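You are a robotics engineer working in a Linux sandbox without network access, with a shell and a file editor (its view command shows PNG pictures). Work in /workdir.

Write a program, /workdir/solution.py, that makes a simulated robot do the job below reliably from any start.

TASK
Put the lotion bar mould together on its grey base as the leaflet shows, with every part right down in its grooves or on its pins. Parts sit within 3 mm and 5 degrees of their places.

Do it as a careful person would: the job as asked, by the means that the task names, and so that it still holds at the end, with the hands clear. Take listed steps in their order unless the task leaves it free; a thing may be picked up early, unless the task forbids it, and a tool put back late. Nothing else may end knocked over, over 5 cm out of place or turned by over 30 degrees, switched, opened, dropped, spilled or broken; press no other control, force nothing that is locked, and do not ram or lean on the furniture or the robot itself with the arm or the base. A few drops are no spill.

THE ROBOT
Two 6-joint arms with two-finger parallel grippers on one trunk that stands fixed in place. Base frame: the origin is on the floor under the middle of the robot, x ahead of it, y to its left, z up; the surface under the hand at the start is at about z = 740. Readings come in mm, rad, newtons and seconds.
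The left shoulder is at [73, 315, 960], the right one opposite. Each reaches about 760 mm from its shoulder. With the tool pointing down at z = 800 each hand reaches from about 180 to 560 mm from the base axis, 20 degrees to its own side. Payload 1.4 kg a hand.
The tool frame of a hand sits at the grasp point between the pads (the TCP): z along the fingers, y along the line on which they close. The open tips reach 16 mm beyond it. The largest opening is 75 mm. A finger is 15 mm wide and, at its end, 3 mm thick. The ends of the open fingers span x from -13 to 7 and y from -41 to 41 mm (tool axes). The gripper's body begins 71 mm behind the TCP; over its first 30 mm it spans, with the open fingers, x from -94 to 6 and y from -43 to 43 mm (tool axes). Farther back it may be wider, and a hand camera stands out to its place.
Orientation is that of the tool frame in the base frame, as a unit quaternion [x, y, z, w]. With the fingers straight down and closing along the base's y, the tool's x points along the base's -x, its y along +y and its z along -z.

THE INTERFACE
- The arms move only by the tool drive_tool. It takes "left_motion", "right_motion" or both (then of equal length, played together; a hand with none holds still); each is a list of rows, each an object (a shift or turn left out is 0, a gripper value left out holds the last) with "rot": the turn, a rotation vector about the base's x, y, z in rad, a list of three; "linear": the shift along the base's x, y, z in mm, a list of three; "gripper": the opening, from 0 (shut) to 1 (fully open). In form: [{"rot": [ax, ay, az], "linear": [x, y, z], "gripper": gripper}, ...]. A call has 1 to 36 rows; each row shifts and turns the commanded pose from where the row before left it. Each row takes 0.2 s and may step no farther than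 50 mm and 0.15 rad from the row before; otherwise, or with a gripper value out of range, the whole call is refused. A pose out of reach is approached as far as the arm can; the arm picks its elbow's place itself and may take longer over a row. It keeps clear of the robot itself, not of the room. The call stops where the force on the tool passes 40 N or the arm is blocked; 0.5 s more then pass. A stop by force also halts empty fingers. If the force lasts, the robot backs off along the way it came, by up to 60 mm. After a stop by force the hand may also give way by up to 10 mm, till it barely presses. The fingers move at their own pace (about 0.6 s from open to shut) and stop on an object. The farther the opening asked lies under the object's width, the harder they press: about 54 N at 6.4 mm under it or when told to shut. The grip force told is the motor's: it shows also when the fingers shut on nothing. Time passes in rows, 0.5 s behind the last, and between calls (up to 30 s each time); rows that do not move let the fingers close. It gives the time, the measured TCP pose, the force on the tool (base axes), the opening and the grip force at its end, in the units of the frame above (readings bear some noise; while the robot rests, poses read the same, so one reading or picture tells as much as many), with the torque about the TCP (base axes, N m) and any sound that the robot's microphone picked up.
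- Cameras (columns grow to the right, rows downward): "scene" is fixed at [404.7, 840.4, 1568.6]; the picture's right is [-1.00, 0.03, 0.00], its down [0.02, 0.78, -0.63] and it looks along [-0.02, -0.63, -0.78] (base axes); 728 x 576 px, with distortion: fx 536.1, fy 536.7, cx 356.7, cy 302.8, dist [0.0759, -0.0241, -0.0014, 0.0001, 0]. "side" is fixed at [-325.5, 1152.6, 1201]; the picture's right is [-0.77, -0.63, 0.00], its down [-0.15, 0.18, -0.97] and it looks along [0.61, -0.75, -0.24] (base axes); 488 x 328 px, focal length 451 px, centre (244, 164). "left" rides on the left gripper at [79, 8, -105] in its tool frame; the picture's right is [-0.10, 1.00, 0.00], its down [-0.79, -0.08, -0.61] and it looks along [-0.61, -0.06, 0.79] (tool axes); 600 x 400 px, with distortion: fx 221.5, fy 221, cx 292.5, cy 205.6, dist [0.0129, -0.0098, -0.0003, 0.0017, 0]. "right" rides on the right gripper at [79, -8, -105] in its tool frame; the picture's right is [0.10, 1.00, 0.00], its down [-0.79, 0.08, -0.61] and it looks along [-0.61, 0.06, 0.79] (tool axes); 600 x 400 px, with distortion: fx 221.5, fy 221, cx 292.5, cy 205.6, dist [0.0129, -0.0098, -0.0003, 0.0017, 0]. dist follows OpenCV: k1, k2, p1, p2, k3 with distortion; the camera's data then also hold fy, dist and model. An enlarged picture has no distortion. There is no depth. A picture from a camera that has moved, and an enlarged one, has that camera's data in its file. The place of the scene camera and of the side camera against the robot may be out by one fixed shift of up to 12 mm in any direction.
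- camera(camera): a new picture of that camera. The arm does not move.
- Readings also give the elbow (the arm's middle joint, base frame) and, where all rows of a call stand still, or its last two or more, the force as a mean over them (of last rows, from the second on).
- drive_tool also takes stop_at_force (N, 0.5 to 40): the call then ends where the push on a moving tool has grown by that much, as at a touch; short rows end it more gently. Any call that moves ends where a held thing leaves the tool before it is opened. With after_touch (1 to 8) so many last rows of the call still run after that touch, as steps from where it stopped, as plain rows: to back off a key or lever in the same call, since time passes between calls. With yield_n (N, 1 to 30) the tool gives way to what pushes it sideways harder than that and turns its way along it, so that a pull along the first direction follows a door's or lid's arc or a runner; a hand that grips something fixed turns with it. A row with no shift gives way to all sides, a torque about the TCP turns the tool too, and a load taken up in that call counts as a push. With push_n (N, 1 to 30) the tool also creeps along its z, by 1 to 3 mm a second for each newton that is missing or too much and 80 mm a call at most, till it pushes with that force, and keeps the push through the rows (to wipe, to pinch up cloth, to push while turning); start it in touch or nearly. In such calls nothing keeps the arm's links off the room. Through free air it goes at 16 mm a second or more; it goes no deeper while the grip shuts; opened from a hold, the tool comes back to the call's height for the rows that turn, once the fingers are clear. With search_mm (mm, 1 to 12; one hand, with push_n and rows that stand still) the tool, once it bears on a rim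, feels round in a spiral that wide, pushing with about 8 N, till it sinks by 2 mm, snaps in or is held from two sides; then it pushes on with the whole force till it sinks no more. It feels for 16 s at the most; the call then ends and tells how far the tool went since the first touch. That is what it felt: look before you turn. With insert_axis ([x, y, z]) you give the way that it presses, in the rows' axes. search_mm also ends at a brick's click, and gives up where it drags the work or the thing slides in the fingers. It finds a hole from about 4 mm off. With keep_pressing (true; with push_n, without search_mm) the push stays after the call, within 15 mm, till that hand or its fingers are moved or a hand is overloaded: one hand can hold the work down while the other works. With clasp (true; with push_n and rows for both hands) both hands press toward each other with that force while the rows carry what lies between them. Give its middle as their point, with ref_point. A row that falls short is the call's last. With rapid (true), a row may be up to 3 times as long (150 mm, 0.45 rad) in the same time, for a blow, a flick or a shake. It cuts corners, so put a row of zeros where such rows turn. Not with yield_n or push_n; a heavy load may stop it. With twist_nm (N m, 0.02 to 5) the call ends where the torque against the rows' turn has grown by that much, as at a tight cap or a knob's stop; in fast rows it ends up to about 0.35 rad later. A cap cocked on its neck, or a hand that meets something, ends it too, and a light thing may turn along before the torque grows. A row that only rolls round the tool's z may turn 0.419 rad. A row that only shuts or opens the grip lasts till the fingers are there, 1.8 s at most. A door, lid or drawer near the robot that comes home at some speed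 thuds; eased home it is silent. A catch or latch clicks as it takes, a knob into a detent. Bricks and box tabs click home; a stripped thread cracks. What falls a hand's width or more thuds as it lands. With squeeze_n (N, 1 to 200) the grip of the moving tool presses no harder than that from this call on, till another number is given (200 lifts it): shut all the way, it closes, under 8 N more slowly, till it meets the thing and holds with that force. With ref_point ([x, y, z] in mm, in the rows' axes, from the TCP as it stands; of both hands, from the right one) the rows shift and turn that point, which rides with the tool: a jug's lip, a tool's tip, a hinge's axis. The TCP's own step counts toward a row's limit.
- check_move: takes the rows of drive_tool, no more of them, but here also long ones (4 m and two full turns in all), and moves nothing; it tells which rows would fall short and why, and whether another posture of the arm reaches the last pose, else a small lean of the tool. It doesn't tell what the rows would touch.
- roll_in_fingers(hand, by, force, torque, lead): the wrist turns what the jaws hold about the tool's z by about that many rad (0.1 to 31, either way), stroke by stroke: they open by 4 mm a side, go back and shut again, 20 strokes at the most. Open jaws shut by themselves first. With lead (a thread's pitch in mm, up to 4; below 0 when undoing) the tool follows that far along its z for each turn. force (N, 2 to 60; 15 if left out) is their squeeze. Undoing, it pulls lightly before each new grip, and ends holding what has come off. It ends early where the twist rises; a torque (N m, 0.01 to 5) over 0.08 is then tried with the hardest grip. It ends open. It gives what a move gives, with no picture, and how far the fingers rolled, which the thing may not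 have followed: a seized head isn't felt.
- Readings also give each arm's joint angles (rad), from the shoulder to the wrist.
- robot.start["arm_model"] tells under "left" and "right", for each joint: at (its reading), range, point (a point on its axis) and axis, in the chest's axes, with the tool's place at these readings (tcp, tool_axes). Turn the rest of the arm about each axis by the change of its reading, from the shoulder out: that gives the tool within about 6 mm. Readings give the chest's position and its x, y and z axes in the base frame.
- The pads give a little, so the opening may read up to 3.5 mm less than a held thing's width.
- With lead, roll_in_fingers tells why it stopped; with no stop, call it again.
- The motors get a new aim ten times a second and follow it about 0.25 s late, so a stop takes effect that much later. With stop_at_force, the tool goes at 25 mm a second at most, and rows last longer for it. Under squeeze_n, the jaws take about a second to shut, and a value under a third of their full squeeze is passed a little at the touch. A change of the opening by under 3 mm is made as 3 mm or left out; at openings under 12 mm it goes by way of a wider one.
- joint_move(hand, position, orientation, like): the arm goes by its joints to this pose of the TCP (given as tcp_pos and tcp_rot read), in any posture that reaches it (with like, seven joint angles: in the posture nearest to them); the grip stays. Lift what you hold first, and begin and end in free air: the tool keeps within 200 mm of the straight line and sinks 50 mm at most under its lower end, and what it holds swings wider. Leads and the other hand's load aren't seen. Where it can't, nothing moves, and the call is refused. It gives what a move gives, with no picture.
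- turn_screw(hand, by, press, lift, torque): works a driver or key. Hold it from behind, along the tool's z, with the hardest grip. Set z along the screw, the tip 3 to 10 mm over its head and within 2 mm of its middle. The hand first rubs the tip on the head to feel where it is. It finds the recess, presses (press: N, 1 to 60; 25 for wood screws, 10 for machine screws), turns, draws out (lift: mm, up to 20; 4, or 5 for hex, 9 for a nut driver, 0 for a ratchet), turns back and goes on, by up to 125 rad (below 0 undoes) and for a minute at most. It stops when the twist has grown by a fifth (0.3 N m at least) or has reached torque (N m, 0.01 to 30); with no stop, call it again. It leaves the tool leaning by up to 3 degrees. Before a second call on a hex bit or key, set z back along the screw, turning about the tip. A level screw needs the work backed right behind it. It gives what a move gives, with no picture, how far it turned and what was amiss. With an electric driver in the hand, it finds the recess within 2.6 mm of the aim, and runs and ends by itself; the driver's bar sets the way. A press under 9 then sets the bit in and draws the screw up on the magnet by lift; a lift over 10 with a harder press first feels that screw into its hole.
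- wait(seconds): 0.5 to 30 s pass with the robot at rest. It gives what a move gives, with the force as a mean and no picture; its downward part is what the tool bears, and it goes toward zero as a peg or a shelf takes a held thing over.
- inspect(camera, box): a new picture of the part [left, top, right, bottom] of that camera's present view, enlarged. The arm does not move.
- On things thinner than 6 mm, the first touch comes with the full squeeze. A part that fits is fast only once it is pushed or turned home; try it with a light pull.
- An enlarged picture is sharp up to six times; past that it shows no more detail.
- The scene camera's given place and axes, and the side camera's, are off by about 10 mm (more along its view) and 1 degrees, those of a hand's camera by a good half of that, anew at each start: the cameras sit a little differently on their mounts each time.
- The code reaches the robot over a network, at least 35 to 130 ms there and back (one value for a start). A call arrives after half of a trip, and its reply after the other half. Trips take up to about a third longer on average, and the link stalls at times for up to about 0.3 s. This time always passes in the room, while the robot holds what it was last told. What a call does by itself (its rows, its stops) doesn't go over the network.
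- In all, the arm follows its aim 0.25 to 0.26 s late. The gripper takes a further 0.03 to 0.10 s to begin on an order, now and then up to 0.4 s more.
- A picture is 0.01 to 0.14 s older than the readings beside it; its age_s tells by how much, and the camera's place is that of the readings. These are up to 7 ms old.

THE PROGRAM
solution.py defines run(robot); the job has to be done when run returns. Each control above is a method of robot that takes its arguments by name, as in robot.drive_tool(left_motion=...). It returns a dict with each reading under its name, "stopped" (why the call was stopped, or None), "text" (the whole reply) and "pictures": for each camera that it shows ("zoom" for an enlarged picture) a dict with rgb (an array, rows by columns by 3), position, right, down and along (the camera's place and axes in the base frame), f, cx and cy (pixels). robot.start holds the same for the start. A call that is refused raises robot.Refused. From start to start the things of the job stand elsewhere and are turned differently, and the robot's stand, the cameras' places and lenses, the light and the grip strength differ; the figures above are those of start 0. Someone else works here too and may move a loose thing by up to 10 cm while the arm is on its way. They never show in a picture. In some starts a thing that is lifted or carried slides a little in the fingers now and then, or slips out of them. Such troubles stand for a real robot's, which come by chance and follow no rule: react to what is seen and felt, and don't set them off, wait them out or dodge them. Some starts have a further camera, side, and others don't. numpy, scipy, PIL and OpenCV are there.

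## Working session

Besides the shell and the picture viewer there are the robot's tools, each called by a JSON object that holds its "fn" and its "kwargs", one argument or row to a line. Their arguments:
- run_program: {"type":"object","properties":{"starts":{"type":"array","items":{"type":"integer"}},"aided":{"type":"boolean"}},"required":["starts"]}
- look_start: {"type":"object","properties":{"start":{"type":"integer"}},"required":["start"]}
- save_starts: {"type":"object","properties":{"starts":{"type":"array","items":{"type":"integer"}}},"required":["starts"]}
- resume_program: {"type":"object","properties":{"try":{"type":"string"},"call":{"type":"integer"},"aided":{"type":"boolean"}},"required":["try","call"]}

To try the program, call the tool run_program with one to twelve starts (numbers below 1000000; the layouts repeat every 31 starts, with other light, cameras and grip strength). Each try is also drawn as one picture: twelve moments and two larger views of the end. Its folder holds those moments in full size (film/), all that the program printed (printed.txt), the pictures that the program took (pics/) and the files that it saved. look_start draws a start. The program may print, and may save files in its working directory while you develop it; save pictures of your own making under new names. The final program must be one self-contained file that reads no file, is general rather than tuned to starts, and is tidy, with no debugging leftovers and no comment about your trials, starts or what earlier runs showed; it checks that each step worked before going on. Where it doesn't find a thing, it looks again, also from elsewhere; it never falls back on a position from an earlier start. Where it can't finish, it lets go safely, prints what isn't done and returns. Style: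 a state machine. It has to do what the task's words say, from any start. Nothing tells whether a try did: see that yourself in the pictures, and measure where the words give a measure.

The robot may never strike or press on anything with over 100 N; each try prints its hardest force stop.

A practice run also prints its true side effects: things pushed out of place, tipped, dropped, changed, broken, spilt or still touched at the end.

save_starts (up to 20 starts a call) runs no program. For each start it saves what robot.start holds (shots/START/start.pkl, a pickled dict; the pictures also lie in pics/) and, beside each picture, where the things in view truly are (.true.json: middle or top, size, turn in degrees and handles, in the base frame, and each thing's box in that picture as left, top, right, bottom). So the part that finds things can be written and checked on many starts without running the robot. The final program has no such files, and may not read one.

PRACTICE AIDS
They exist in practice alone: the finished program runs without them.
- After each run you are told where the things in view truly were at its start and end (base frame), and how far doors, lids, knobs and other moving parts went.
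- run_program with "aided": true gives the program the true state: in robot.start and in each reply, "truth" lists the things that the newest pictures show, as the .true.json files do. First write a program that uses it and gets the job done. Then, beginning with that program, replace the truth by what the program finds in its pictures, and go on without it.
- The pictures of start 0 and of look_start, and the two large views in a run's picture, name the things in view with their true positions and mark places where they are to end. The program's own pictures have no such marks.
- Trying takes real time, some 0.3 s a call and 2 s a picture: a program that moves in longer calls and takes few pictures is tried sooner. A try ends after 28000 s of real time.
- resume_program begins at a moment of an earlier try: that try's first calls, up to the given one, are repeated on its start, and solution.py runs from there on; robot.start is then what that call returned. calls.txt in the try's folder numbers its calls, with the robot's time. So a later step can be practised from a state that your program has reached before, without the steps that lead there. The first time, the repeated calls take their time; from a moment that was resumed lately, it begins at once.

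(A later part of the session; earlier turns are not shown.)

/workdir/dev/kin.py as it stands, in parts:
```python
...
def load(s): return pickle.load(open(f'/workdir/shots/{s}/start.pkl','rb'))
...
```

```bash
cd /workdir; cat > dev/dl.py <<'E'
import numpy as np, pickle, time
from scipy.spatial.transform import Rotation as Rot
np.set_printoptions(precision=2,suppress=True,linewidth=200)
def rv(v): return Rot.from_rotvec(v).as_matrix()
def lg(R): return Rot.from_matrix(R).as_rotvec()
def Rz(d): return rv([0,0,np.radians(d)])
def Ry(d): return rv([0,np.radians(d),0])
def Rx(d): return rv([np.radians(d),0,0])
DOWN=np.diag([-1.,1,-1])
class Rec:
    def __init__(s,robot): s.r=robot; s.start=robot.start; s.log=[('start',{},robot.start)]; s.last=robot.start; s.tag=None
    def __getattr__(s,n):
        f=getattr(s.r,n)
        def g(**k):
            r=f(**k); r['tag']=s.tag; s.log.append((n,k,r))
            if 'left_tcp_pos' in r: s.last=r
            return r
        return g
    def save(s): pickle.dump(s.log,open('log.pkl','wb'))
class Arm:
    def __init__(s,rb,h):
        s.rb=rb;s.h=h;s.p,s.R=s.meas()
    def meas(s):
        r=s.rb.last; return np.array(r[s.h+'_tcp_pos']),Rot.from_quat(r[s.h+'_tcp_rot']).as_matrix()
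    def go(s,p,R=None,g=None,v=30,w=0.12,hold=0,**kw):
        p=np.array(p,float); R=s.R if R is None else R
        d=p-s.p; a=lg(R@s.R.T); n=int(max(1,np.ceil(np.linalg.norm(d)/v),np.ceil(np.linalg.norm(a)/w)))
        row={'linear':list(d/n),'rot':list(a/n)}
        if g is not None: row['gripper']=g
        rows=[row]*n+[{'linear':[0,0,0]}]*hold
        while rows:
            r=s.rb.drive_tool(**{s.h+'_motion':rows[:36]},**kw); rows=rows[36:]
            if r['stopped']: break
        if r['stopped']: print('STOP',r['stopped']); s.p,s.R=s.meas()
        else: s.p,s.R=p,R
        return r
    def show(s,t=''):
        p,R=s.meas(); r=s.rb.last
        print(t,s.h,'t',r['t'],'pos',p,'err',p-s.p,np.degrees(lg(R@s.R.T)),'F',r[s.h+'_ft_force'],'w',r[s.h+'_width'],r[s.h+'_grip_force'])
E
cat > solution.py <<'E'
import sys; sys.path.insert(0,'/workdir/dev')
from dl import *
def run(robot):
    rb=Rec(robot); L=Arm(rb,'left'); R=Arm(rb,'right')
    bx,by=452,130
    def shots(A,tag,boxes=((150,0,450,200),)):
        A.show(tag); rb.tag=tag
        t=time.time(); r=rb.camera(camera=A.h); print(time.time()-t,list(r))
        for b in boxes:
            t=time.time(); r=rb.inspect(camera=A.h,box=list(b)); z=r['pictures']['zoom']; print(time.time()-t,z['rgb'].shape,z['f'],z['cx'],z['cy'],z['age_s'])
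    try:
        L.go((bx,by+368,880),DOWN,hold=2); shots(L,'posts',[(190,60,400,200),(230,100,330,166)])
        L.go((bx+28,by+392,840),DOWN,hold=2); shots(L,'posts2',[(230,100,380,200),(240,140,340,206)])
        L.go((bx,by+245,860),DOWN,hold=2); shots(L,'walls',[(150,20,450,220),(150,120,450,320)])
        L.go((bx,by+60,880),DOWN,hold=2); shots(L,'base',[(100,0,400,200),(100,100,400,300)])
        L.go((bx-70,by+86,820),DOWN,hold=2); shots(L,'socket',[(220,80,370,180)])
        L.go((bx-140,by,850),DOWN,g=0,hold=3); shots(L,'closed',[(200,100,400,300)])
        L.go((bx-135,by,776),DOWN,hold=2); L.show()
        r=L.go((bx-80,by,776),stop_at_force=20,v=5); L.show('push'); print(r['text'])
        r=rb.camera(camera='scene'); print(r.get('truth'))
        L.go(L.p+[-30,0,0]); L.go(L.p+[0,0,130]); L.go((300,400,950),g=1)
        R.go((bx,by-220,860),DOWN,hold=2); shots(R,'div',[(150,20,450,220),(150,120,450,320)])
        R.go((bx,by-365,840),DOWN,hold=2); shots(R,'bars',[(150,20,450,220),(150,120,450,320),(200,0,400,130)])
    finally: rb.save()
E
```

```text
(no output)
```

{"fn": "run_program", "kwargs": {
  "starts": [7],
  "aided": true
}}

```text
start 7: the program ran to its end; ended at 30 s after 37 calls; force stops 0; side effects: none; picture: runs/006_start7/film.png
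truly, at the start (base frame, mm): corner post middle [424.0, 522.0, 782.0], turned -90.0 degrees; corner post middle [424.0, 474.0, 782.0], turned -90.0 degrees; corner post middle [480.0, 522.0, 782.0], turned -90.0 degrees; corner post middle [480.0, 474.0, 782.0], turned -90.0 degrees; mould wall middle [452.0, 424.0, 770.0], turned 0.0 degrees; mould wall middle [452.0, 375.0, 770.0], turned 0.0 degrees; mould wall middle [452.0, 326.0, 770.0], turned 0.0 degrees; mould wall middle [452.0, 277.0, 770.0], turned 0.0 degrees; teal divider middle [452.0, -17.0, 770.0], turned 0.0 degrees; teal divider middle [452.0, -113.0, 770.0], turned 0.0 degrees; pink divider middle [452.0, -65.0, 770.0], turned 0.0 degrees; pink divider middle [452.0, -161.0, 770.0], turned 0.0 degrees; lock bar middle [452.0, -211.0, 762.0], turned 0.0 degrees; lock bar middle [452.0, -261.0, 762.0], turned 0.0 degrees; mould base middle [452.0, 130.0, 759.0], turned -90.0 degrees; mould kit board middle [437.0, 130.0, 750.0], turned -90.0 degrees
truly, at the end (base frame, mm): corner post middle [424.0, 522.0, 782.0], turned -90.0 degrees; corner post middle [424.0, 474.0, 782.0], turned -90.0 degrees; corner post middle [480.0, 522.0, 782.0], turned -90.0 degrees; corner post middle [480.0, 474.0, 782.0], turned -90.0 degrees; mould wall middle [452.0, 424.0, 770.0], turned 0.0 degrees; mould wall middle [452.0, 375.0, 770.0], turned 0.0 degrees; mould wall middle [452.0, 326.0, 770.0], turned 0.0 degrees; mould wall middle [452.0, 277.0, 770.0], turned 0.0 degrees; teal divider middle [452.0, -17.0, 770.0], turned 0.0 degrees; teal divider middle [452.0, -113.0, 770.0], turned 0.0 degrees; pink divider middle [452.0, -65.0, 770.0], turned 0.0 degrees; pink divider middle [452.0, -161.0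, 770.0], turned 0.0 degrees; lock bar middle [452.0, -211.0, 762.0], turned 0.0 degrees; lock bar middle [452.0, -261.0, 762.0], turned 0.0 degrees; mould kit board middle [437.0, 130.0, 750.0], turned -90.0 degrees; mould base middle [465.0, 131.0, 759.0], turned -91.0 degrees
 816.0]}, {'name': 'corner post', 'centre': [480.0, 474.0, 782.0], 'size': [16.0, 16.0, 67.0], 'yaw': -90.0, 'tilt': 0, 'foot_top_z': [749.0, 816.0]}, {'name': 'mould wall', 'centre': [452.0, 424.0, 770.0], 'size': [165.0, 16.0, 42.0], 'yaw': 0.0, 'tilt': 0, 'foot_top_z': [749.0, 791.0]}, {'name': 'mould wall', 'centre': [452.0, 375.0, 770.0], 'size': [165.0, 16.0, 42.0], 'yaw': 0.0, 'tilt': 0, 'foot_top_z': [749.0, 791.0]}, {'name': 'mould wall', 'centre': [452.0, 326.0, 770.0], 'size': [165.0, 16.0, 42.0], 'yaw': 0.0, 'tilt': 0, 'foot_top_z': [749.0, 791.0]}, {'name': 'mould wall', 'centre': [452.0, 277.0, 770.0], 'size': [165.0, 16.0, 42.0], 'yaw': 0.0, 'tilt': 0, 'foot_top_z': [749.0, 791.0]}, {'name': 'teal divider', 'centre': [452.0, -17.0, 770.0], 'size': [164.0, 4.0, 42.0], 'yaw': 0.0, 'tilt': 0, 'foot_top_z': [749.0, 791.0]}, {'name': 'teal divider', 'centre': [452.0, -113.0, 770.0], 'size': [164.0, 4.0, 42.0], 'yaw': 0.0, 'tilt': 0, 'foot_top_z': [749.0, 791.0]}, {'name': 'pink divider', 'centre': [452.0, -65.0, 770.0], 'size': [164.0, 4.0, 42.0], 'yaw': 0.0, 'tilt': 0, 'foot_top_z': [749.0, 791.0]}, {'name': 'pink divider', 'centre': [452.0, -161.0, 770.0], 'size': [164.0, 4.0, 42.0], 'yaw': 0.0, 'tilt': 0, 'foot_top_z': [749.0, 791.0]}, {'name': 'lock bar', 'centre': [452.0, -211.0, 762.0], 'size': [196.0, 18.0, 10.0], 'yaw': 0.0, 'tilt': 0, 'foot_top_z': [757.0, 767.0]}, {'name': 'lock bar', 'centre': [452.0, -261.0, 762.0], 'size': [196.0, 18.0, 10.0], 'yaw': 0.0, 'tilt': 0, 'foot_top_z':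 [757.0, 767.0]}, {'name': 'mould kit board', 'centre': [437.0, 130.0, 750.0], 'size': [840.0, 290.0, 21.0], 'yaw': -90.0, 'tilt': 0, 'foot_top_z': [740.0, 761.0]}, {'name': 'mould base', 'centre': [465.0, 131.0, 759.0], 'size': [204.0, 204.0, 20.0], 'yaw': -91.0, 'tilt': 0, 'foot_top_z': [749.0, 769.0]}]
div right t 27.6 pos [452.2 -89.7 862. ] err [0.2 0.3 2. ] [ 0.34 -0.34  0.  ] F [-3.6, -1.8, -0.7] w 75.0 0.1
0.47881627082824707 ['stopped', 'text', 'taken', 'truth', 'pictures', 'tag']
0.3363454341888428 (396, 600, 3) 437.7 286.5 367.2 0.036
0.3420274257659912 (396, 600, 3) 438.1 286.3 169.3 0.023
bars right t 29.9 pos [ 450.6 -235.1  836.8] err [-1.4 -0.1 -3.2] [-0.23  0.69 -0.23] F [3.2, 1.0, -0.4] w 75.0 0.1
0.5799360275268555 ['stopped', 'text', 'taken', 'truth', 'pictures', 'tag']
0.32555317878723145 (396, 600, 3) 437.7 286.5 367.2 0.033
0.3115346431732178 (396, 600, 3) 438.1 286.3 169.3 0.043
0.3267703056335449 (396, 600, 3) 665.9 278.6 620.1 0.029
```

```bash
cd /workdir; cut -c1-220 runs/006_start7/printed.txt | grep -v '^0\.' | head -40; python3 -c "
import pickle,numpy as np
from PIL import Image
L=pickle.load(open('runs/006_start7/log.pkl','rb'))
ims=[(i,r['tag'],p['rgb']) for i,(n,k,r) in enumerate(L) if i for c,p in r['pictures'].items() if c!='scene']
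print([(i,t,a.shape) for i,t,a in ims])
for g in range(0,len(ims),9):
  W=Image.new('RGB',(1800,1200))
  for j,(i,t,a) in enumerate(ims[g:g+9]): W.paste(Image.fromarray(a),((j%3)*600,(j//3)*400))
  W.save(f'pics/m{g//9}.png')
"
```

```text
posts left t 2.8 pos [453.4 497.7 881. ] err [ 1.4 -0.3  1. ] [ 0.8  -0.34  0.23] F [-1.9, -2.0, -0.2] w 75.0 0.1
posts2 left t 4.6 pos [482.3 521.9 841.7] err [ 2.3 -0.1  1.7] [ 0.8  -0.46  0.23] F [-3.9, -2.1, -0.5] w 75.0 0.0
walls left t 7.1 pos [450.8 375.6 856.6] err [-1.2  0.6 -3.4] [0.11 0.57 0.  ] F [3.6, 1.2, -0.4] w 75.0 0.0
base left t 9.9 pos [452.9 188.8 881.2] err [ 0.9 -1.2  1.2] [-0.46 -0.34  0.  ] F [-1.8, -0.8, 0.2] w 75.0 0.1
socket left t 12.1 pos [381.8 213.9 818.2] err [-0.2 -2.1 -1.8] [-0.11  0.46  0.23] F [2.8, -0.3, 0.3] w 75.0 0.0
closed left t 14.3 pos [313.4 129.1 848.1] err [ 1.4 -0.9 -1.9] [-0.34  0.11  0.11] F [1.4, -0.3, -1.2] w 0.0 45.9
 left t 16.1 pos [317.1 128.  777.1] err [ 0.1 -2.   1.1] [-0.34  0.11  0.34] F [0.5, -0.9, 1.3] w 0.0 45.6
push left t 19.0 pos [352.1 131.8 778.7] err [-19.9   1.8   2.7] [ 0.46  4.13 -0.23] F [-10.1, 2.4, 2.9] w 0.0 45.7
t: 19.0
left_tcp_pos: [352.1, 131.8, 778.7]
left_tcp_rot: [0.002, 0.999, 0.004, -0.036]
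left_ft_force: [-10.1, 2.4, 2.9]
left_wrist_torque: [-0.04, -0.07, 0.1]
left_width: 0.0
left_grip_force: 45.7
left_joint angles: [0.454, 0.689, 0.0, 1.749, 0.771, 1.546, 0.449]
left_elbow: [228.9, 217.0, 1163.8]
right_tcp_pos: [309.1, -374.3, 967.1]
right_tcp_rot: [0.001, 1.0, -0.004, -0.004]
right_ft_force: [-1.1, -0.8, -0.5]
right_wrist_torque: [-0.03, -0.01, -0.02]
right_width: 75.0
right_grip_force: 0.1
right_joint angles: [-0.243, 0.12, 0.0, 1.751, 1.276, 1.58, -0.243]
right_elbow: [110.0, -312.1, 1221.9]
left joints allow a turn about the tool's z of: [2.618, -1.571]
chest position: [-0.0, 0.0, 960.0]
chest axes: [[1.0, 0.0, 0.0001], [0.0, 1.0, 0.0], [-0.0001, 0.0, 1.0]]
[{'name': 'corner post', 'centre': [424.0, 522.0, 782.0], 'size': [16.0, 16.0, 67.0], 'yaw': -90.0, 'tilt': 0, 'foot_top_z': [749.0, 816.0]}, {'name': 'corner post', 'centre': [424.0, 474.0, 782.0], 'size': [16.0, 16.0, 
div right t 27.6 pos [452.2 -89.7 862. ] err [0.2 0.3 2. ] [ 0.34 -0.34  0.  ] F [-3.6, -1.8, -0.7] w 75.0 0.1
bars right t 29.9 pos [ 450.6 -235.1  836.8] err [-1.4 -0.1 -3.2] [-0.23  0.69 -0.23] F [3.2, 1.0, -0.4] w 75.0 0.1
[(2, 'posts', (400, 600, 3)), (3, 'posts', (396, 600, 3)), (4, 'posts', (396, 600, 3)), (6, 'posts2', (400, 600, 3)), (7, 'posts2', (396, 600, 3)), (8, 'posts2', (396, 600, 3)), (10, 'walls', (400, 600, 3)), (11, 'walls', (396, 600, 3)), (12, 'walls', (396, 600, 3)), (14, 'base', (400, 600, 3)), (15, 'base', (396, 600, 3)), (16, 'base', (396, 600, 3)), (18, 'socket', (400, 600, 3)), (19, 'socket', (396, 600, 3)), (21, 'closed', (400, 600, 3)), (22, 'closed', (396, 600, 3)), (30, 'div', (400, 600, 3)), (31, 'div', (396, 600, 3)), (32, 'div', (396, 600, 3)), (34, 'bars', (400, 600, 3)), (35, 'bars', (396, 600, 3)), (36, 'bars', (396, 600, 3)), (37, 'bars', (396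, 600, 3))]
```

View /workdir/pics/m0.png

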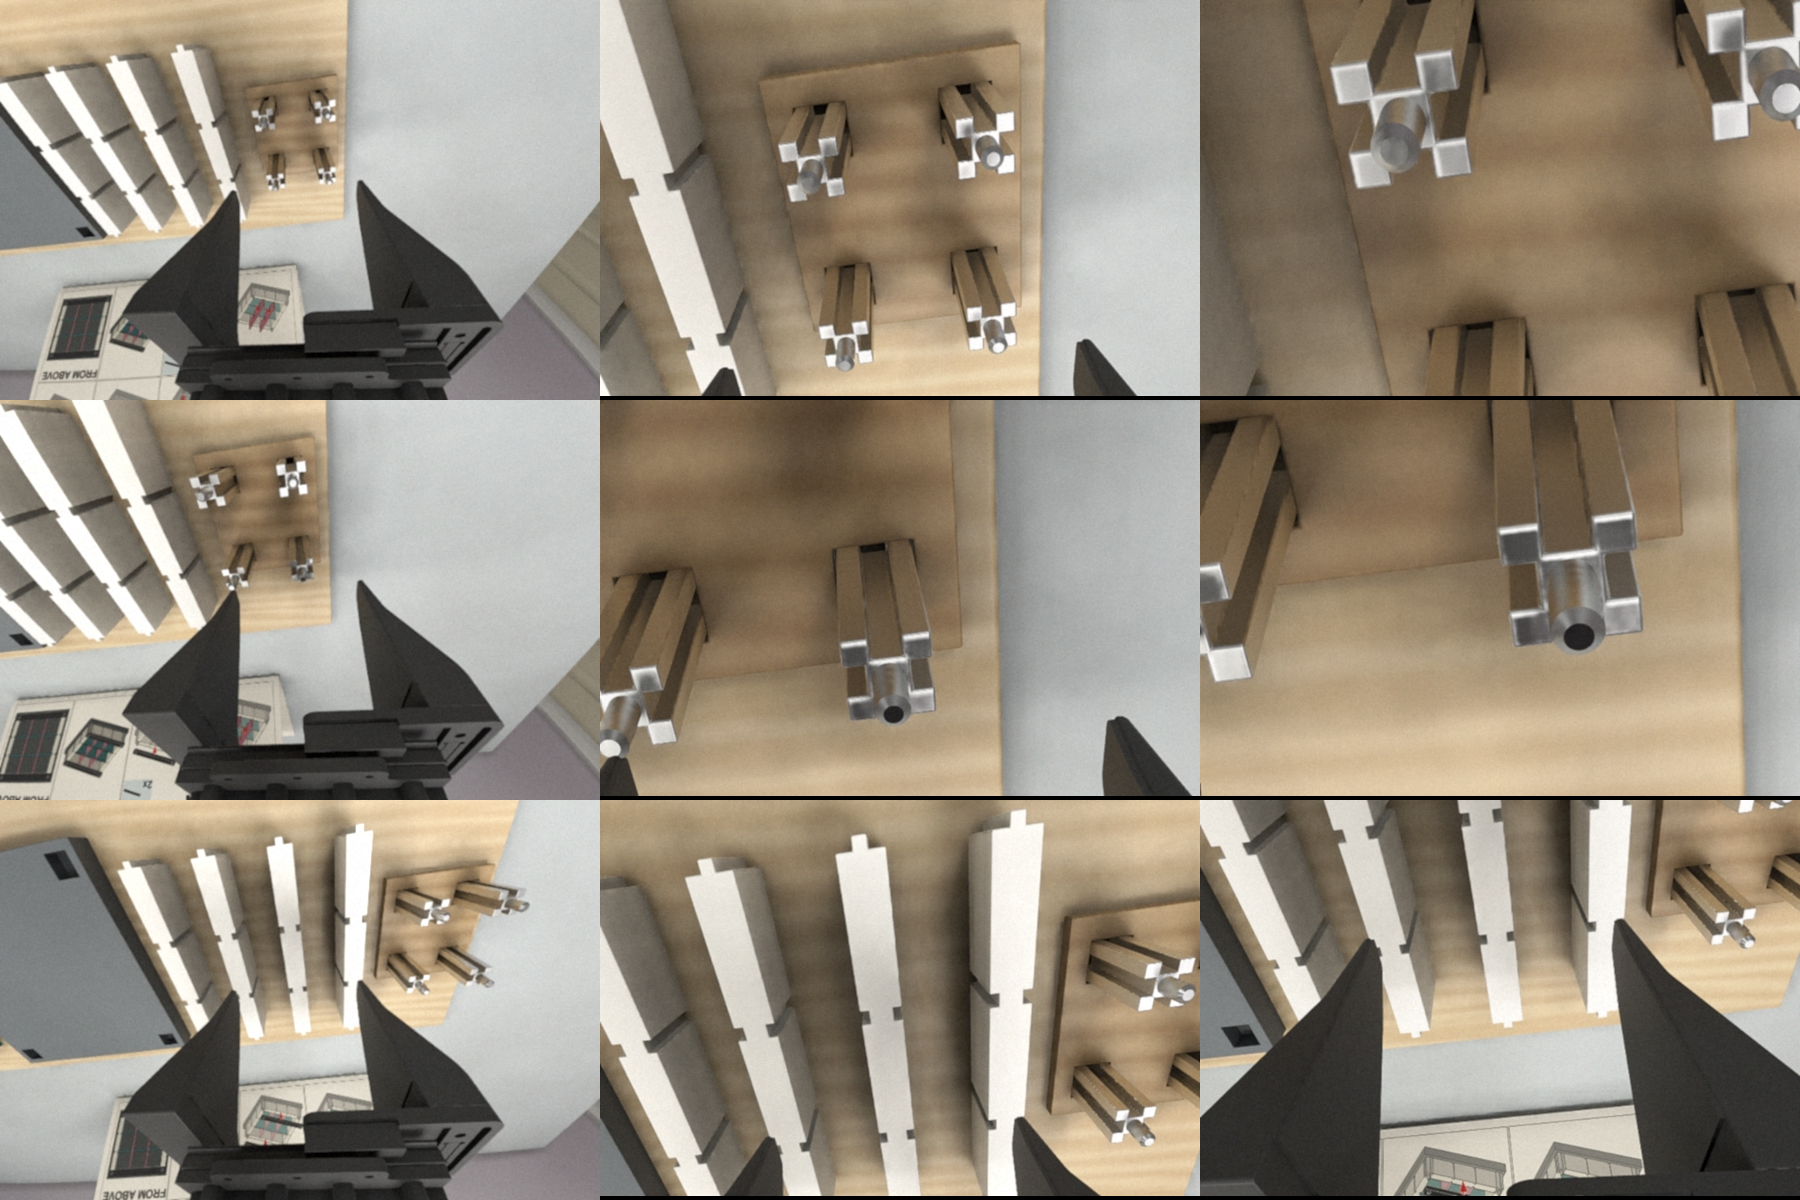

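View /workdir/pics/m1.png

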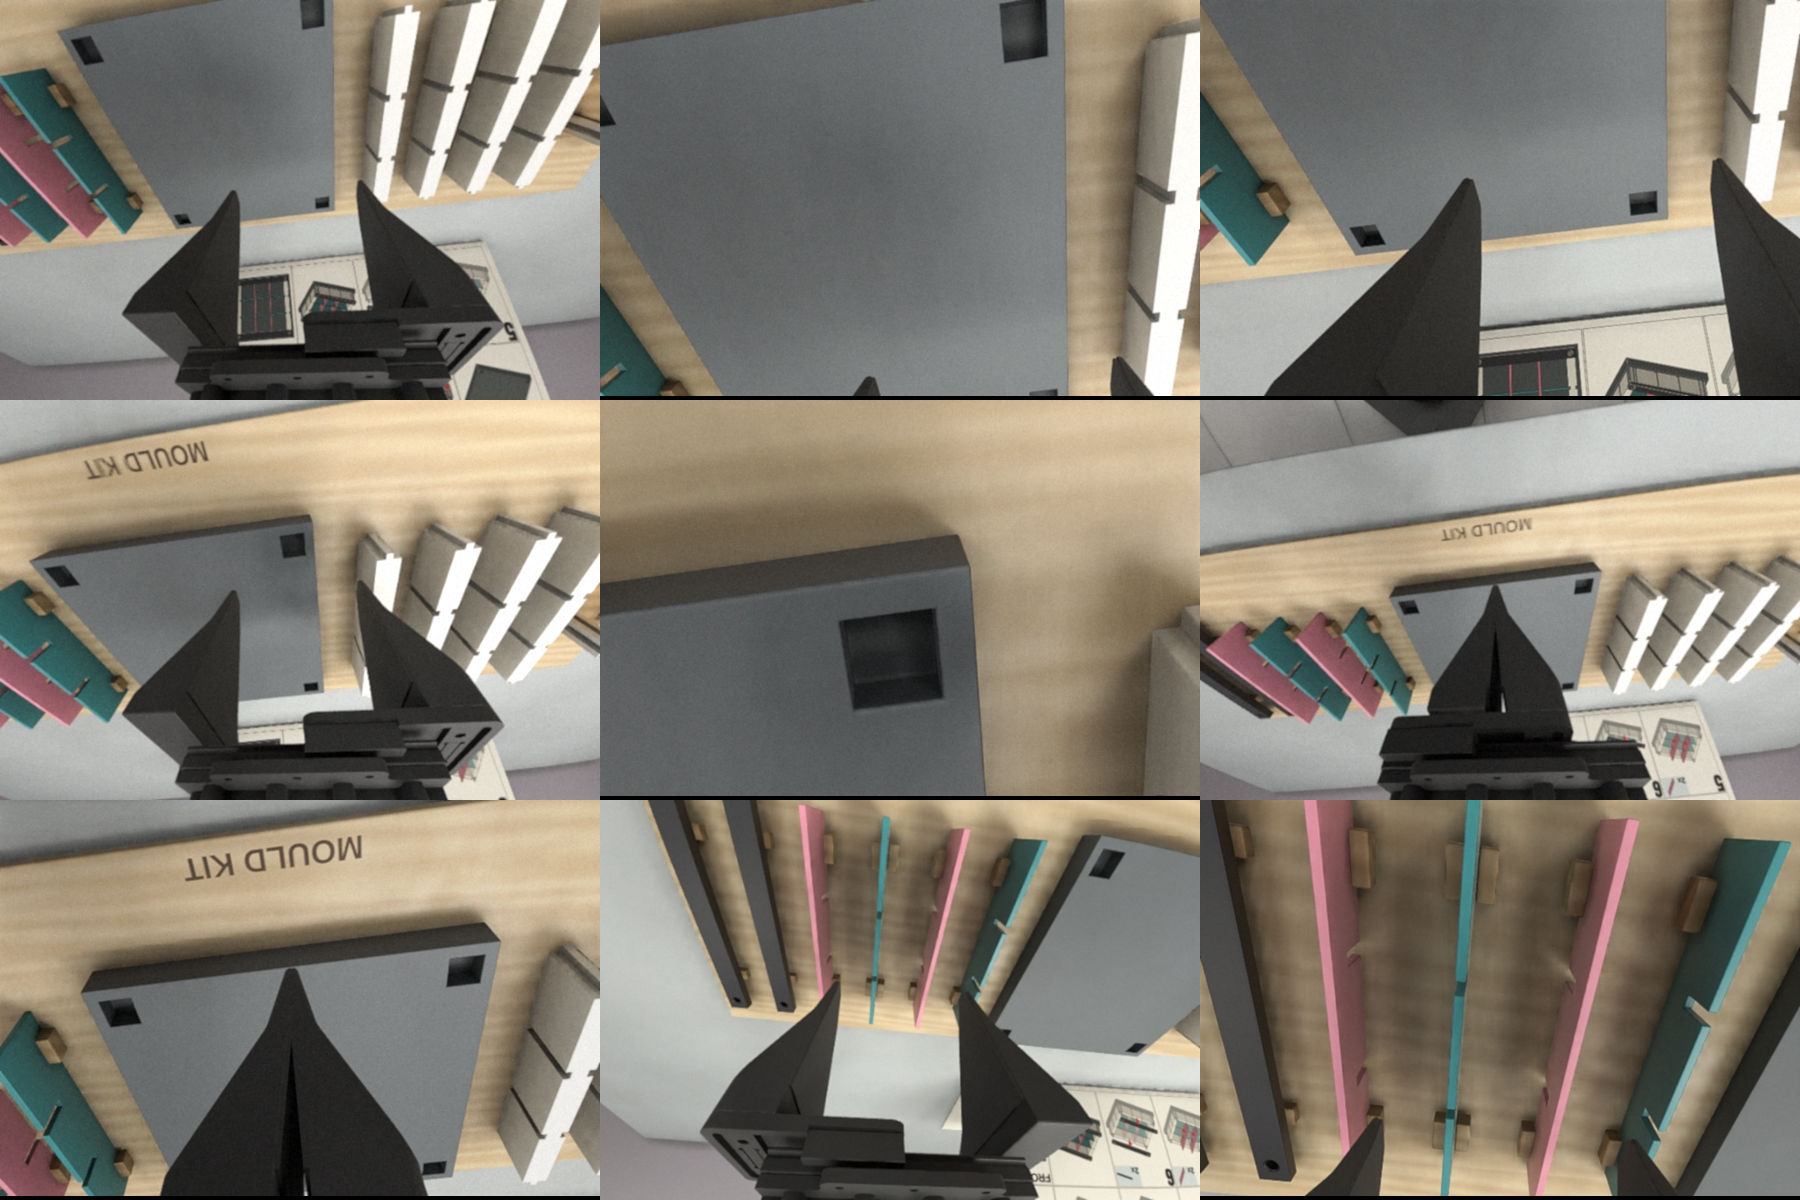

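```bash
cd /workdir; cat > dev/geo.py <<'E'
"""Offline: parametric model + bundle adjustment to measure the kit."""
import numpy as np, cv2, pickle, json, sys
from scipy.spatial.transform import Rotation as Rot
from PIL import Image
np.set_printoptions(precision=2,suppress=True,linewidth=200)
def rv(v): return Rot.from_rotvec(v).as_matrix()
PAR=dict(sock=86,sockw=9.25,sockd=12,post=8,pg=3.2,pgd=5,posth=54,pinr=3,pinh=67,pint=1.8,pinc=1.2,
 wl=82.5,wb=77.5,wt=2.3,ww=8,wh=42,wg=26,wgw=3,wgd=4.5,dl=82,dt=2,dh=42,ds=26,dsw=3.3,dsd=22,ps=26,psw=3.3,psd=22,
 bl=98,bw=9,bh=10,bhole=86,bhr=5,bz=8,
 wy0=147,wdy=49,py0=344,pdy=48,px=28,dy0=-147,ddy=-48,by0=-341,bdy=-50,pz=0,
 hx=44,hy0=328,hy1=408,hh=8, kx=58,kl=10,ky0=3,ky1=11,kh=12, mx=60,ml=5,mw=12, bdx0=-160,bdx1=130,bdy0=-420,bdy1=420,bdh=9,baseh=20,basew=102)
def prism(poly,z0,z1,bottom=True):
    poly=np.array(poly,float); E=[]
    for a,b in zip(poly,np.roll(poly,-1,0)):
        E.append([[*a,z1],[*b,z1]]); E.append([[*a,z0],[*a,z1]])
        if bottom: E.append([[*a,z0],[*b,z0]])
    return E
def ring(c,r,z,n=16):
    t=np.arange(n+1)*2*np.pi/n; P=np.c_[c[0]+r*np.cos(t),c[1]+r*np.sin(t),np.full(n+1,z)]
    return [[a,b] for a,b in zip(P[:-1],P[1:])]
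def rect(x0,x1,y0,y1): return [(x0,y0),(x1,y0),(x1,y1),(x0,y1)]
def quad(q):
    q=np.array(q,float); return np.r_[q,(q*[-1,1])[::-1],q*[-1,-1],(q*[1,-1])[::-1]]
def model(p):
    g=type('P',(),p); out=[]
    def add(name,E,B,o): out.append((name,np.array(E,float)+o,np.array(B,float).reshape(-1,3,2)+np.array(o)[:,None]))
    w=g.basew; E=prism(rect(-w,w,-w,w),0,g.baseh); a,b=g.sock-g.sockw,g.sock+g.sockw; z=g.baseh-g.sockd
    for sx in(-1,1):
        for sy in(-1,1): E+=prism(rect(sx*a,sx*b,sy*a,sy*b),z,g.baseh)
    B=[[-w,w,-w,w,0,z],[-a,a,-w,w,0,g.baseh],[-w,w,-a,a,0,g.baseh],[b,w,-w,w,0,g.baseh],[-w,-b,-w,w,0,g.baseh],[-w,w,b,w,0,g.baseh],[-w,w,-w,-b,0,g.baseh]]
    add('base',E,B,[0,0,0])
    h,c,k=g.post,g.post-g.pgd,g.pg
    for sx in(-1,1):
        for j in(0,1):
            E=prism(quad([(c,k),(h,k),(h,h),(k,h),(k,c)]),0,g.posth)+ring((0,0),g.pint,g.pinh)+ring((0,0),g.pinr,g.pinh-g.pinc)
            B=[[-c,c,-c,c,0,g.posth],[-2.2,2.2,-2.2,2.2,0,g.pinh-1.3]]+[[min(x*k,x*h),max(x*k,x*h),min(y*k,y*h),max(y*k,y*h),0,g.posth] for x in(-1,1) for y in(-1,1)]
            add('post',E,B,[sx*g.px,g.py0+j*g.pdy,g.pz])
    for j in range(4):
        a,b,c=g.wg-g.wgw,g.wg+g.wgw,g.ww-g.wgd
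        E=prism(quad([(g.wl,g.wt),(g.wb,g.wt),(g.wb,g.ww),(b,g.ww),(b,c),(a,c),(a,g.ww)]),0,g.wh)
        B=[[-g.wl,g.wl,-g.wt,g.wt,0,g.wh],[-g.wb,g.wb,-c,c,0,g.wh],[-a,a,-g.ww,g.ww,0,g.wh],[b,g.wb,-g.ww,g.ww,0,g.wh],[-g.wb,-b,-g.ww,g.ww,0,g.wh]]
        add('wall',E,B,[0,g.wy0+j*g.wdy,0])
    for j in range(4):
        s,sw,sd=(g.ds,g.dsw,g.dsd) if j%2==0 else (g.ps,g.psw,g.psd)
        a,b=s-sw,s+sw; H=g.dh; L=g.dl; z=H-sd
        poly=np.array([(L,0),(L,H),(b,H),(b,z),(a,z),(a,H),(-a,H),(-a,z),(-b,z),(-b,H),(-L,H),(-L,0)],float)
        B=np.array([[-L,L,-g.dt,g.dt,0,z],[-a,a,-g.dt,g.dt,0,H],[b,L,-g.dt,g.dt,0,H],[-L,-b,-g.dt,g.dt,0,H]],float)
        if j%2: poly[:,1]=H-poly[:,1]; B[:,4:]=(H-B[:,4:])[:,::-1]
        E=np.array(prism(poly,-g.dt,g.dt))[:,:,[0,2,1]]
        add('div',E,B,[0,g.dy0+j*g.ddy,0])
        for sx in(-1,1):
            for sy in(-1,1):
                r=[sx*g.kx-g.kl,sx*g.kx+g.kl,*sorted((sy*g.ky0,sy*g.ky1))]
                add('blk',prism(rect(*r),0,g.kh),[r+[0,g.kh]],[0,g.dy0+j*g.ddy,0])
    for j in range(2):
        r=[-g.bl,g.bl,-g.bw,g.bw]
        add('bar',prism(rect(*r),0,g.bh)+ring((g.bhole,0),g.bhr,g.bh)+ring((-g.bhole,0),g.bhr,g.bh),[r+[0,g.bh]],[0,g.by0+j*g.bdy,g.bz])
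        for sx in(-1,1):
            r=[sx*g.mx-g.ml,sx*g.mx+g.ml,-g.mw,g.mw]; add('blk',prism(rect(*r),0,g.bz),[r+[0,g.bz]],[0,g.by0+j*g.bdy,0])
    r=[-g.hx,g.hx,g.hy0,g.hy1]; add('holder',prism(rect(*r),0,g.hh),[r+[0,g.hh]],[0,0,0])
    r=[g.bdx0,g.bdx1,g.bdy0,g.bdy1]; add('board',prism(rect(*r),-g.bdh,0),[r+[-g.bdh,0]],[0,0,0])
    return np.concatenate([e for n,e,b in out]),np.concatenate([b for n,e,b in out]),np.concatenate([[n]*len(e) for n,e,b in out])
def visible(X,c,B):
    d=c-X; L=np.linalg.norm(d,axis=1); d=d/L[:,None]; inv=1/np.where(abs(d)<1e-9,1e-9,d)
    lo=(B[None,:,:,0]+.05-X[:,None])*inv[:,None]; hi=(B[None,:,:,1]-.05-X[:,None])*inv[:,None]
    t0=np.minimum(lo,hi).max(2); t1=np.maximum(lo,hi).min(2)
    return ~((t1>np.maximum(t0,0))&(t0<L[:,None])).any(1)
class V:
    def __init__(s,p,cam):
        s.rgb=np.ascontiguousarray(p['rgb']); s.f=p['f']; s.fy=p.get('fy',p['f']); s.c=np.array([p['cx'],p['cy']]); s.cam=cam
        if 'dist' in p:
            K=np.array([[s.f,0,s.c[0]-OFF],[0,s.fy,s.c[1]-OFF],[0,0,1]]); s.rgb=cv2.undistort(s.rgb,K,np.array(p['dist'],float))
        s.im=cv2.GaussianBlur(s.rgb.astype(np.float32),(0,0),.7); s.mask=None
    def proj(s,X):
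        P=(X-s.cam['p'])@s.cam['R']; return P[:,:2]/np.maximum(P[:,2:],1)*[s.f,s.fy]+s.c-OFF,P[:,2]
OFF=0.5
def camof(p,o): 
    return dict(p=np.array(p['position'],float)-o,R=Rot.from_matrix(np.c_[p['right'],p['down'],p['along']]).as_matrix())
def samples(v,M,step=6):
    E,B,N=M; a,za=v.proj(E[:,0]); b,zb=v.proj(E[:,1])
    L=np.linalg.norm(a-b,axis=1); n=np.where((za>15)|(zb>15),np.clip(np.round(L/step),0,300),0).astype(int); n[(L>2)&(n==0)&(za>15)]=1
    e=np.repeat(np.arange(len(E)),n); t=np.concatenate([(np.arange(k)+.5)/k for k in n if k])
    X=E[e,0]+t[:,None]*(E[e,1]-E[e,0]); uv,z=v.proj(X); H,W=v.im.shape[:2]
    ok=(z>15)&(uv>6).all(1)&(uv<[W-6,H-6]).all(1); e,t,X,uv=e[ok],t[ok],X[ok],uv[ok]
    ok=visible(X,v.cam['p'],B)
    if v.mask is not None: ok&=~v.mask[uv[:,1].astype(int),uv[:,0].astype(int)]
    e,t,X,uv=e[ok],t[ok],X[ok],uv[ok]
    d=v.proj(X+1e-3*(E[e,1]-E[e,0]))[0]-uv; d/=np.linalg.norm(d,axis=1)[:,None]+1e-12
    return e,t,X,uv,np.c_[-d[:,1],d[:,0]]
def prof(v,uv,n,R):
    o=np.arange(-R-1,R+2.); tg=np.c_[n[:,1],-n[:,0]]; acc=0
    for k in(-1.5,0,1.5):
        m=(uv[:,None]+k*tg[:,None]+o[None,:,None]*n[:,None]).astype(np.float32)
        acc=acc+cv2.remap(v.im,m[...,0],m[...,1],cv2.INTER_LINEAR,borderMode=cv2.BORDER_REPLICATE)/3
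    return np.linalg.norm(acc[:,2:]-acc[:,:-2],axis=2)/2
def peaks(G,R):
    o=np.arange(-R,R+1); pk=np.zeros_like(G,bool); pk[:,1:-1]=(G[:,1:-1]>G[:,:-2])&(G[:,1:-1]>=G[:,2:])
    sc=np.where(pk,np.minimum(G,12)*np.exp(-.5*(o/(R*.6))**2),0); j=np.clip(sc.argmax(1),1,2*R-1); i=np.arange(len(G))
    a,b,c=G[i,j-1],G[i,j],G[i,j+1]; return o[j]+np.clip(.5*(a-c)/np.minimum(a-2*b+c,-1e-6),-.5,.5),np.where(sc[i,j]>0,b,0)
def draw(v,M,k=2):
    e,t,X,uv,n=samples(v,M,2.5); im=cv2.resize(v.rgb,None,fx=k,fy=k,interpolation=cv2.INTER_CUBIC)
    for u in (uv+.5)*k-.5: cv2.circle(im,tuple(int(round(a)) for a in u),0,(255,0,0),-1)
    return im
def camJ(v,X,n):
    uv=v.proj(X)[0]; J=[]; c=v.cam
    for i in range(6):
        d=np.zeros(6); d[i]=1e-3 if i<3 else 1e-5; v.cam=dict(p=c['p']+d[:3],R=rv(d[3:])@c['R']); J.append(((v.proj(X)[0]-uv)*n).sum(1)/d[i])
    v.cam=c; return np.array(J).T
def coarse(vs,M,sig,rng,rounds=5):
    cam=vs[0].cam; sig=np.array(sig)
    for it in range(rounds):
        Js=[];Gs=[];R=45
        for v in vs:
            e,t,X,uv,n=samples(v,M,10); G=prof(v,uv,n,R); G=G/(G+6); G=cv2.GaussianBlur(G,(0,1),max(.8,3-it*.7)); Gs.append(G-G.mean(1,keepdims=True)); Js.append(camJ(v,X,n))
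        J=np.concatenate(Js);G=np.concatenate(Gs); mu=np.zeros(6); C=np.diag(sig**2)*.35**it
        for k in range(5):
            D=rng.multivariate_normal(mu,C,3000); S=G[np.arange(len(G)),np.clip(np.round(D@J.T).astype(int)+R,0,2*R)].mean(1)
            b=D[np.argsort(-S)[:40]]; mu=b[:10].mean(0); C=np.cov(b.T)
        cam['p']=cam['p']+mu[:3]; cam['R']=rv(mu[3:])@cam['R']
    return S.max()
def bundle(views,p,free,Rs):
    cams=list({id(v.cam):v.cam for v in views}.values()); ci={id(c):i for i,c in enumerate(cams)}
    for R in Rs:
        M=model(p); dM={k:(model({**p,k:p[k]+.01})[0]-M[0])/.01 for k in free}; n_=6*len(cams)+len(free); H=np.zeros((n_,n_)); g=np.zeros(n_); st=[]
        for v in views:
            e,t,X,uv,n=samples(v,M); r,s=peaks(prof(v,uv,n,R),R); w=np.clip(s/6,0,1)**2/(1+(r/(R/5))**2)**2
            J=np.zeros((len(e),n_)); i=ci[id(v.cam)]*6; J[:,i:i+6]=camJ(v,X,n)
            for j,k in enumerate(free):
                dX=dM[k][e,0]*(1-t[:,None])+dM[k][e,1]*t[:,None]; J[:,6*len(cams)+j]=((v.proj(X+.01*dX)[0]-uv)*n).sum(1)/.01
            H+=J.T@(J*w[:,None]); g+=J.T@(w*r); st.append(np.median(abs(r[s>4])))
        d=np.linalg.solve(H+np.eye(n_)*.3,g)
        for i,c in enumerate(cams): c['p']=c['p']+d[6*i:6*i+3]; c['R']=rv(d[6*i+3:6*i+6])@c['R']
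        for j,k in enumerate(free): p[k]+=d[6*len(cams)+j]
    print('med res',np.array(st)); return np.sqrt(np.diag(np.linalg.inv(H+np.eye(n_)*.3)))[6*len(cams):]
E
cat > dev/fit1.py <<'E'
from geo import *
rng=np.random.default_rng(0)
views=[];groups=[]
o=np.array([502,-20,749.]); cam=None; g=[]
for i in (0,5,6,7,8):
    n='000_scene' if i==0 else f'{i:03d}_zoom'
    p=json.load(open(f'../runs/004_start1/pics/{n}.json')); p['rgb']=np.array(Image.open(f'../runs/004_start1/pics/{n}.png').convert('RGB'))
    if i==0: p=pickle.load(open('../shots/1/start.pkl','rb'))['pictures']['scene']
    cam=cam or camof(p,o); g.append(V(p,cam))
groups.append(g)
L=pickle.load(open('../runs/006_start7/log.pkl','rb')); o=np.array([452,130,749.])
for i,(n,k,r) in enumerate(L):
    if n=='camera' and k['camera']!='scene': p=r['pictures'][k['camera']]; cam=camof(p,o); cam['read']=dict(cam); groups.append([V(p,cam)])
    if n=='inspect': groups[-1].append(V(r['pictures']['zoom'],cam))
for g in groups[1:]:
    for v in g:
        m=(v.im.max(2)<62).astype(np.uint8); n,l=cv2.connectedComponents(m); keep=np.unique(l[-3][m[-3]>0]); v.mask=cv2.dilate(np.isin(l,keep).astype(np.uint8),np.ones((7,7)))>0
M=model(PAR)
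for g in groups:
    s=coarse(g[:1],M,[5,5,5,.03,.03,.03] if 'read' in g[0].cam else [8,8,8,.012,.012,.012],rng)
    bundle(g[:1],dict(PAR),[],[5,4,3,3]); c=g[0].cam
    if 'read' in c: print(round(s,3),c['p']-c['read']['p'],np.degrees(Rot.from_matrix(c['R']@c['read']['R'].T).as_rotvec()))
pickle.dump(groups,open('groups.pkl','wb'))
ims=[cv2.resize(draw(g[0],M,1),(600,400)) for g in groups]
Image.fromarray(np.vstack([np.hstack(ims[i:i+3]) for i in(0,3,6)])).save('../pics/m0.png')
E
cd dev; time python3 fit1.py
```

```text
med res [0.33]
med res [0.33]
0.346 [ 5.44 -6.88 -2.14] [ 0.94  1.84 -1.56]
med res [0.51]
0.329 [ 7.23 -7.48 -3.83] [ 0.6   1.99 -1.74]
med res [0.29]
0.345 [ 3.49 -4.82 -2.11] [ 1.57  1.51 -1.44]
med res [0.29]
0.388 [ 3.13 -3.72 -4.2 ] [ 2.32  0.36 -1.49]
med res [0.39]
0.394 [ 2.47 -3.93 -3.76] [ 2.33  0.54 -1.68]
med res [0.39]
0.357 [ 2.4  -0.88 -6.79] [ 2.51 -0.63 -1.47]
med res [0.24]
0.298 [ 4.01 -8.58 -7.4 ] [-0.97 -0.    0.92]
med res [0.27]
0.369 [ 3.32 -6.34 -5.98] [-0.73  0.46  1.16]
real	0m7.949s
user	0m12.026s
sys	0m0.583s
```

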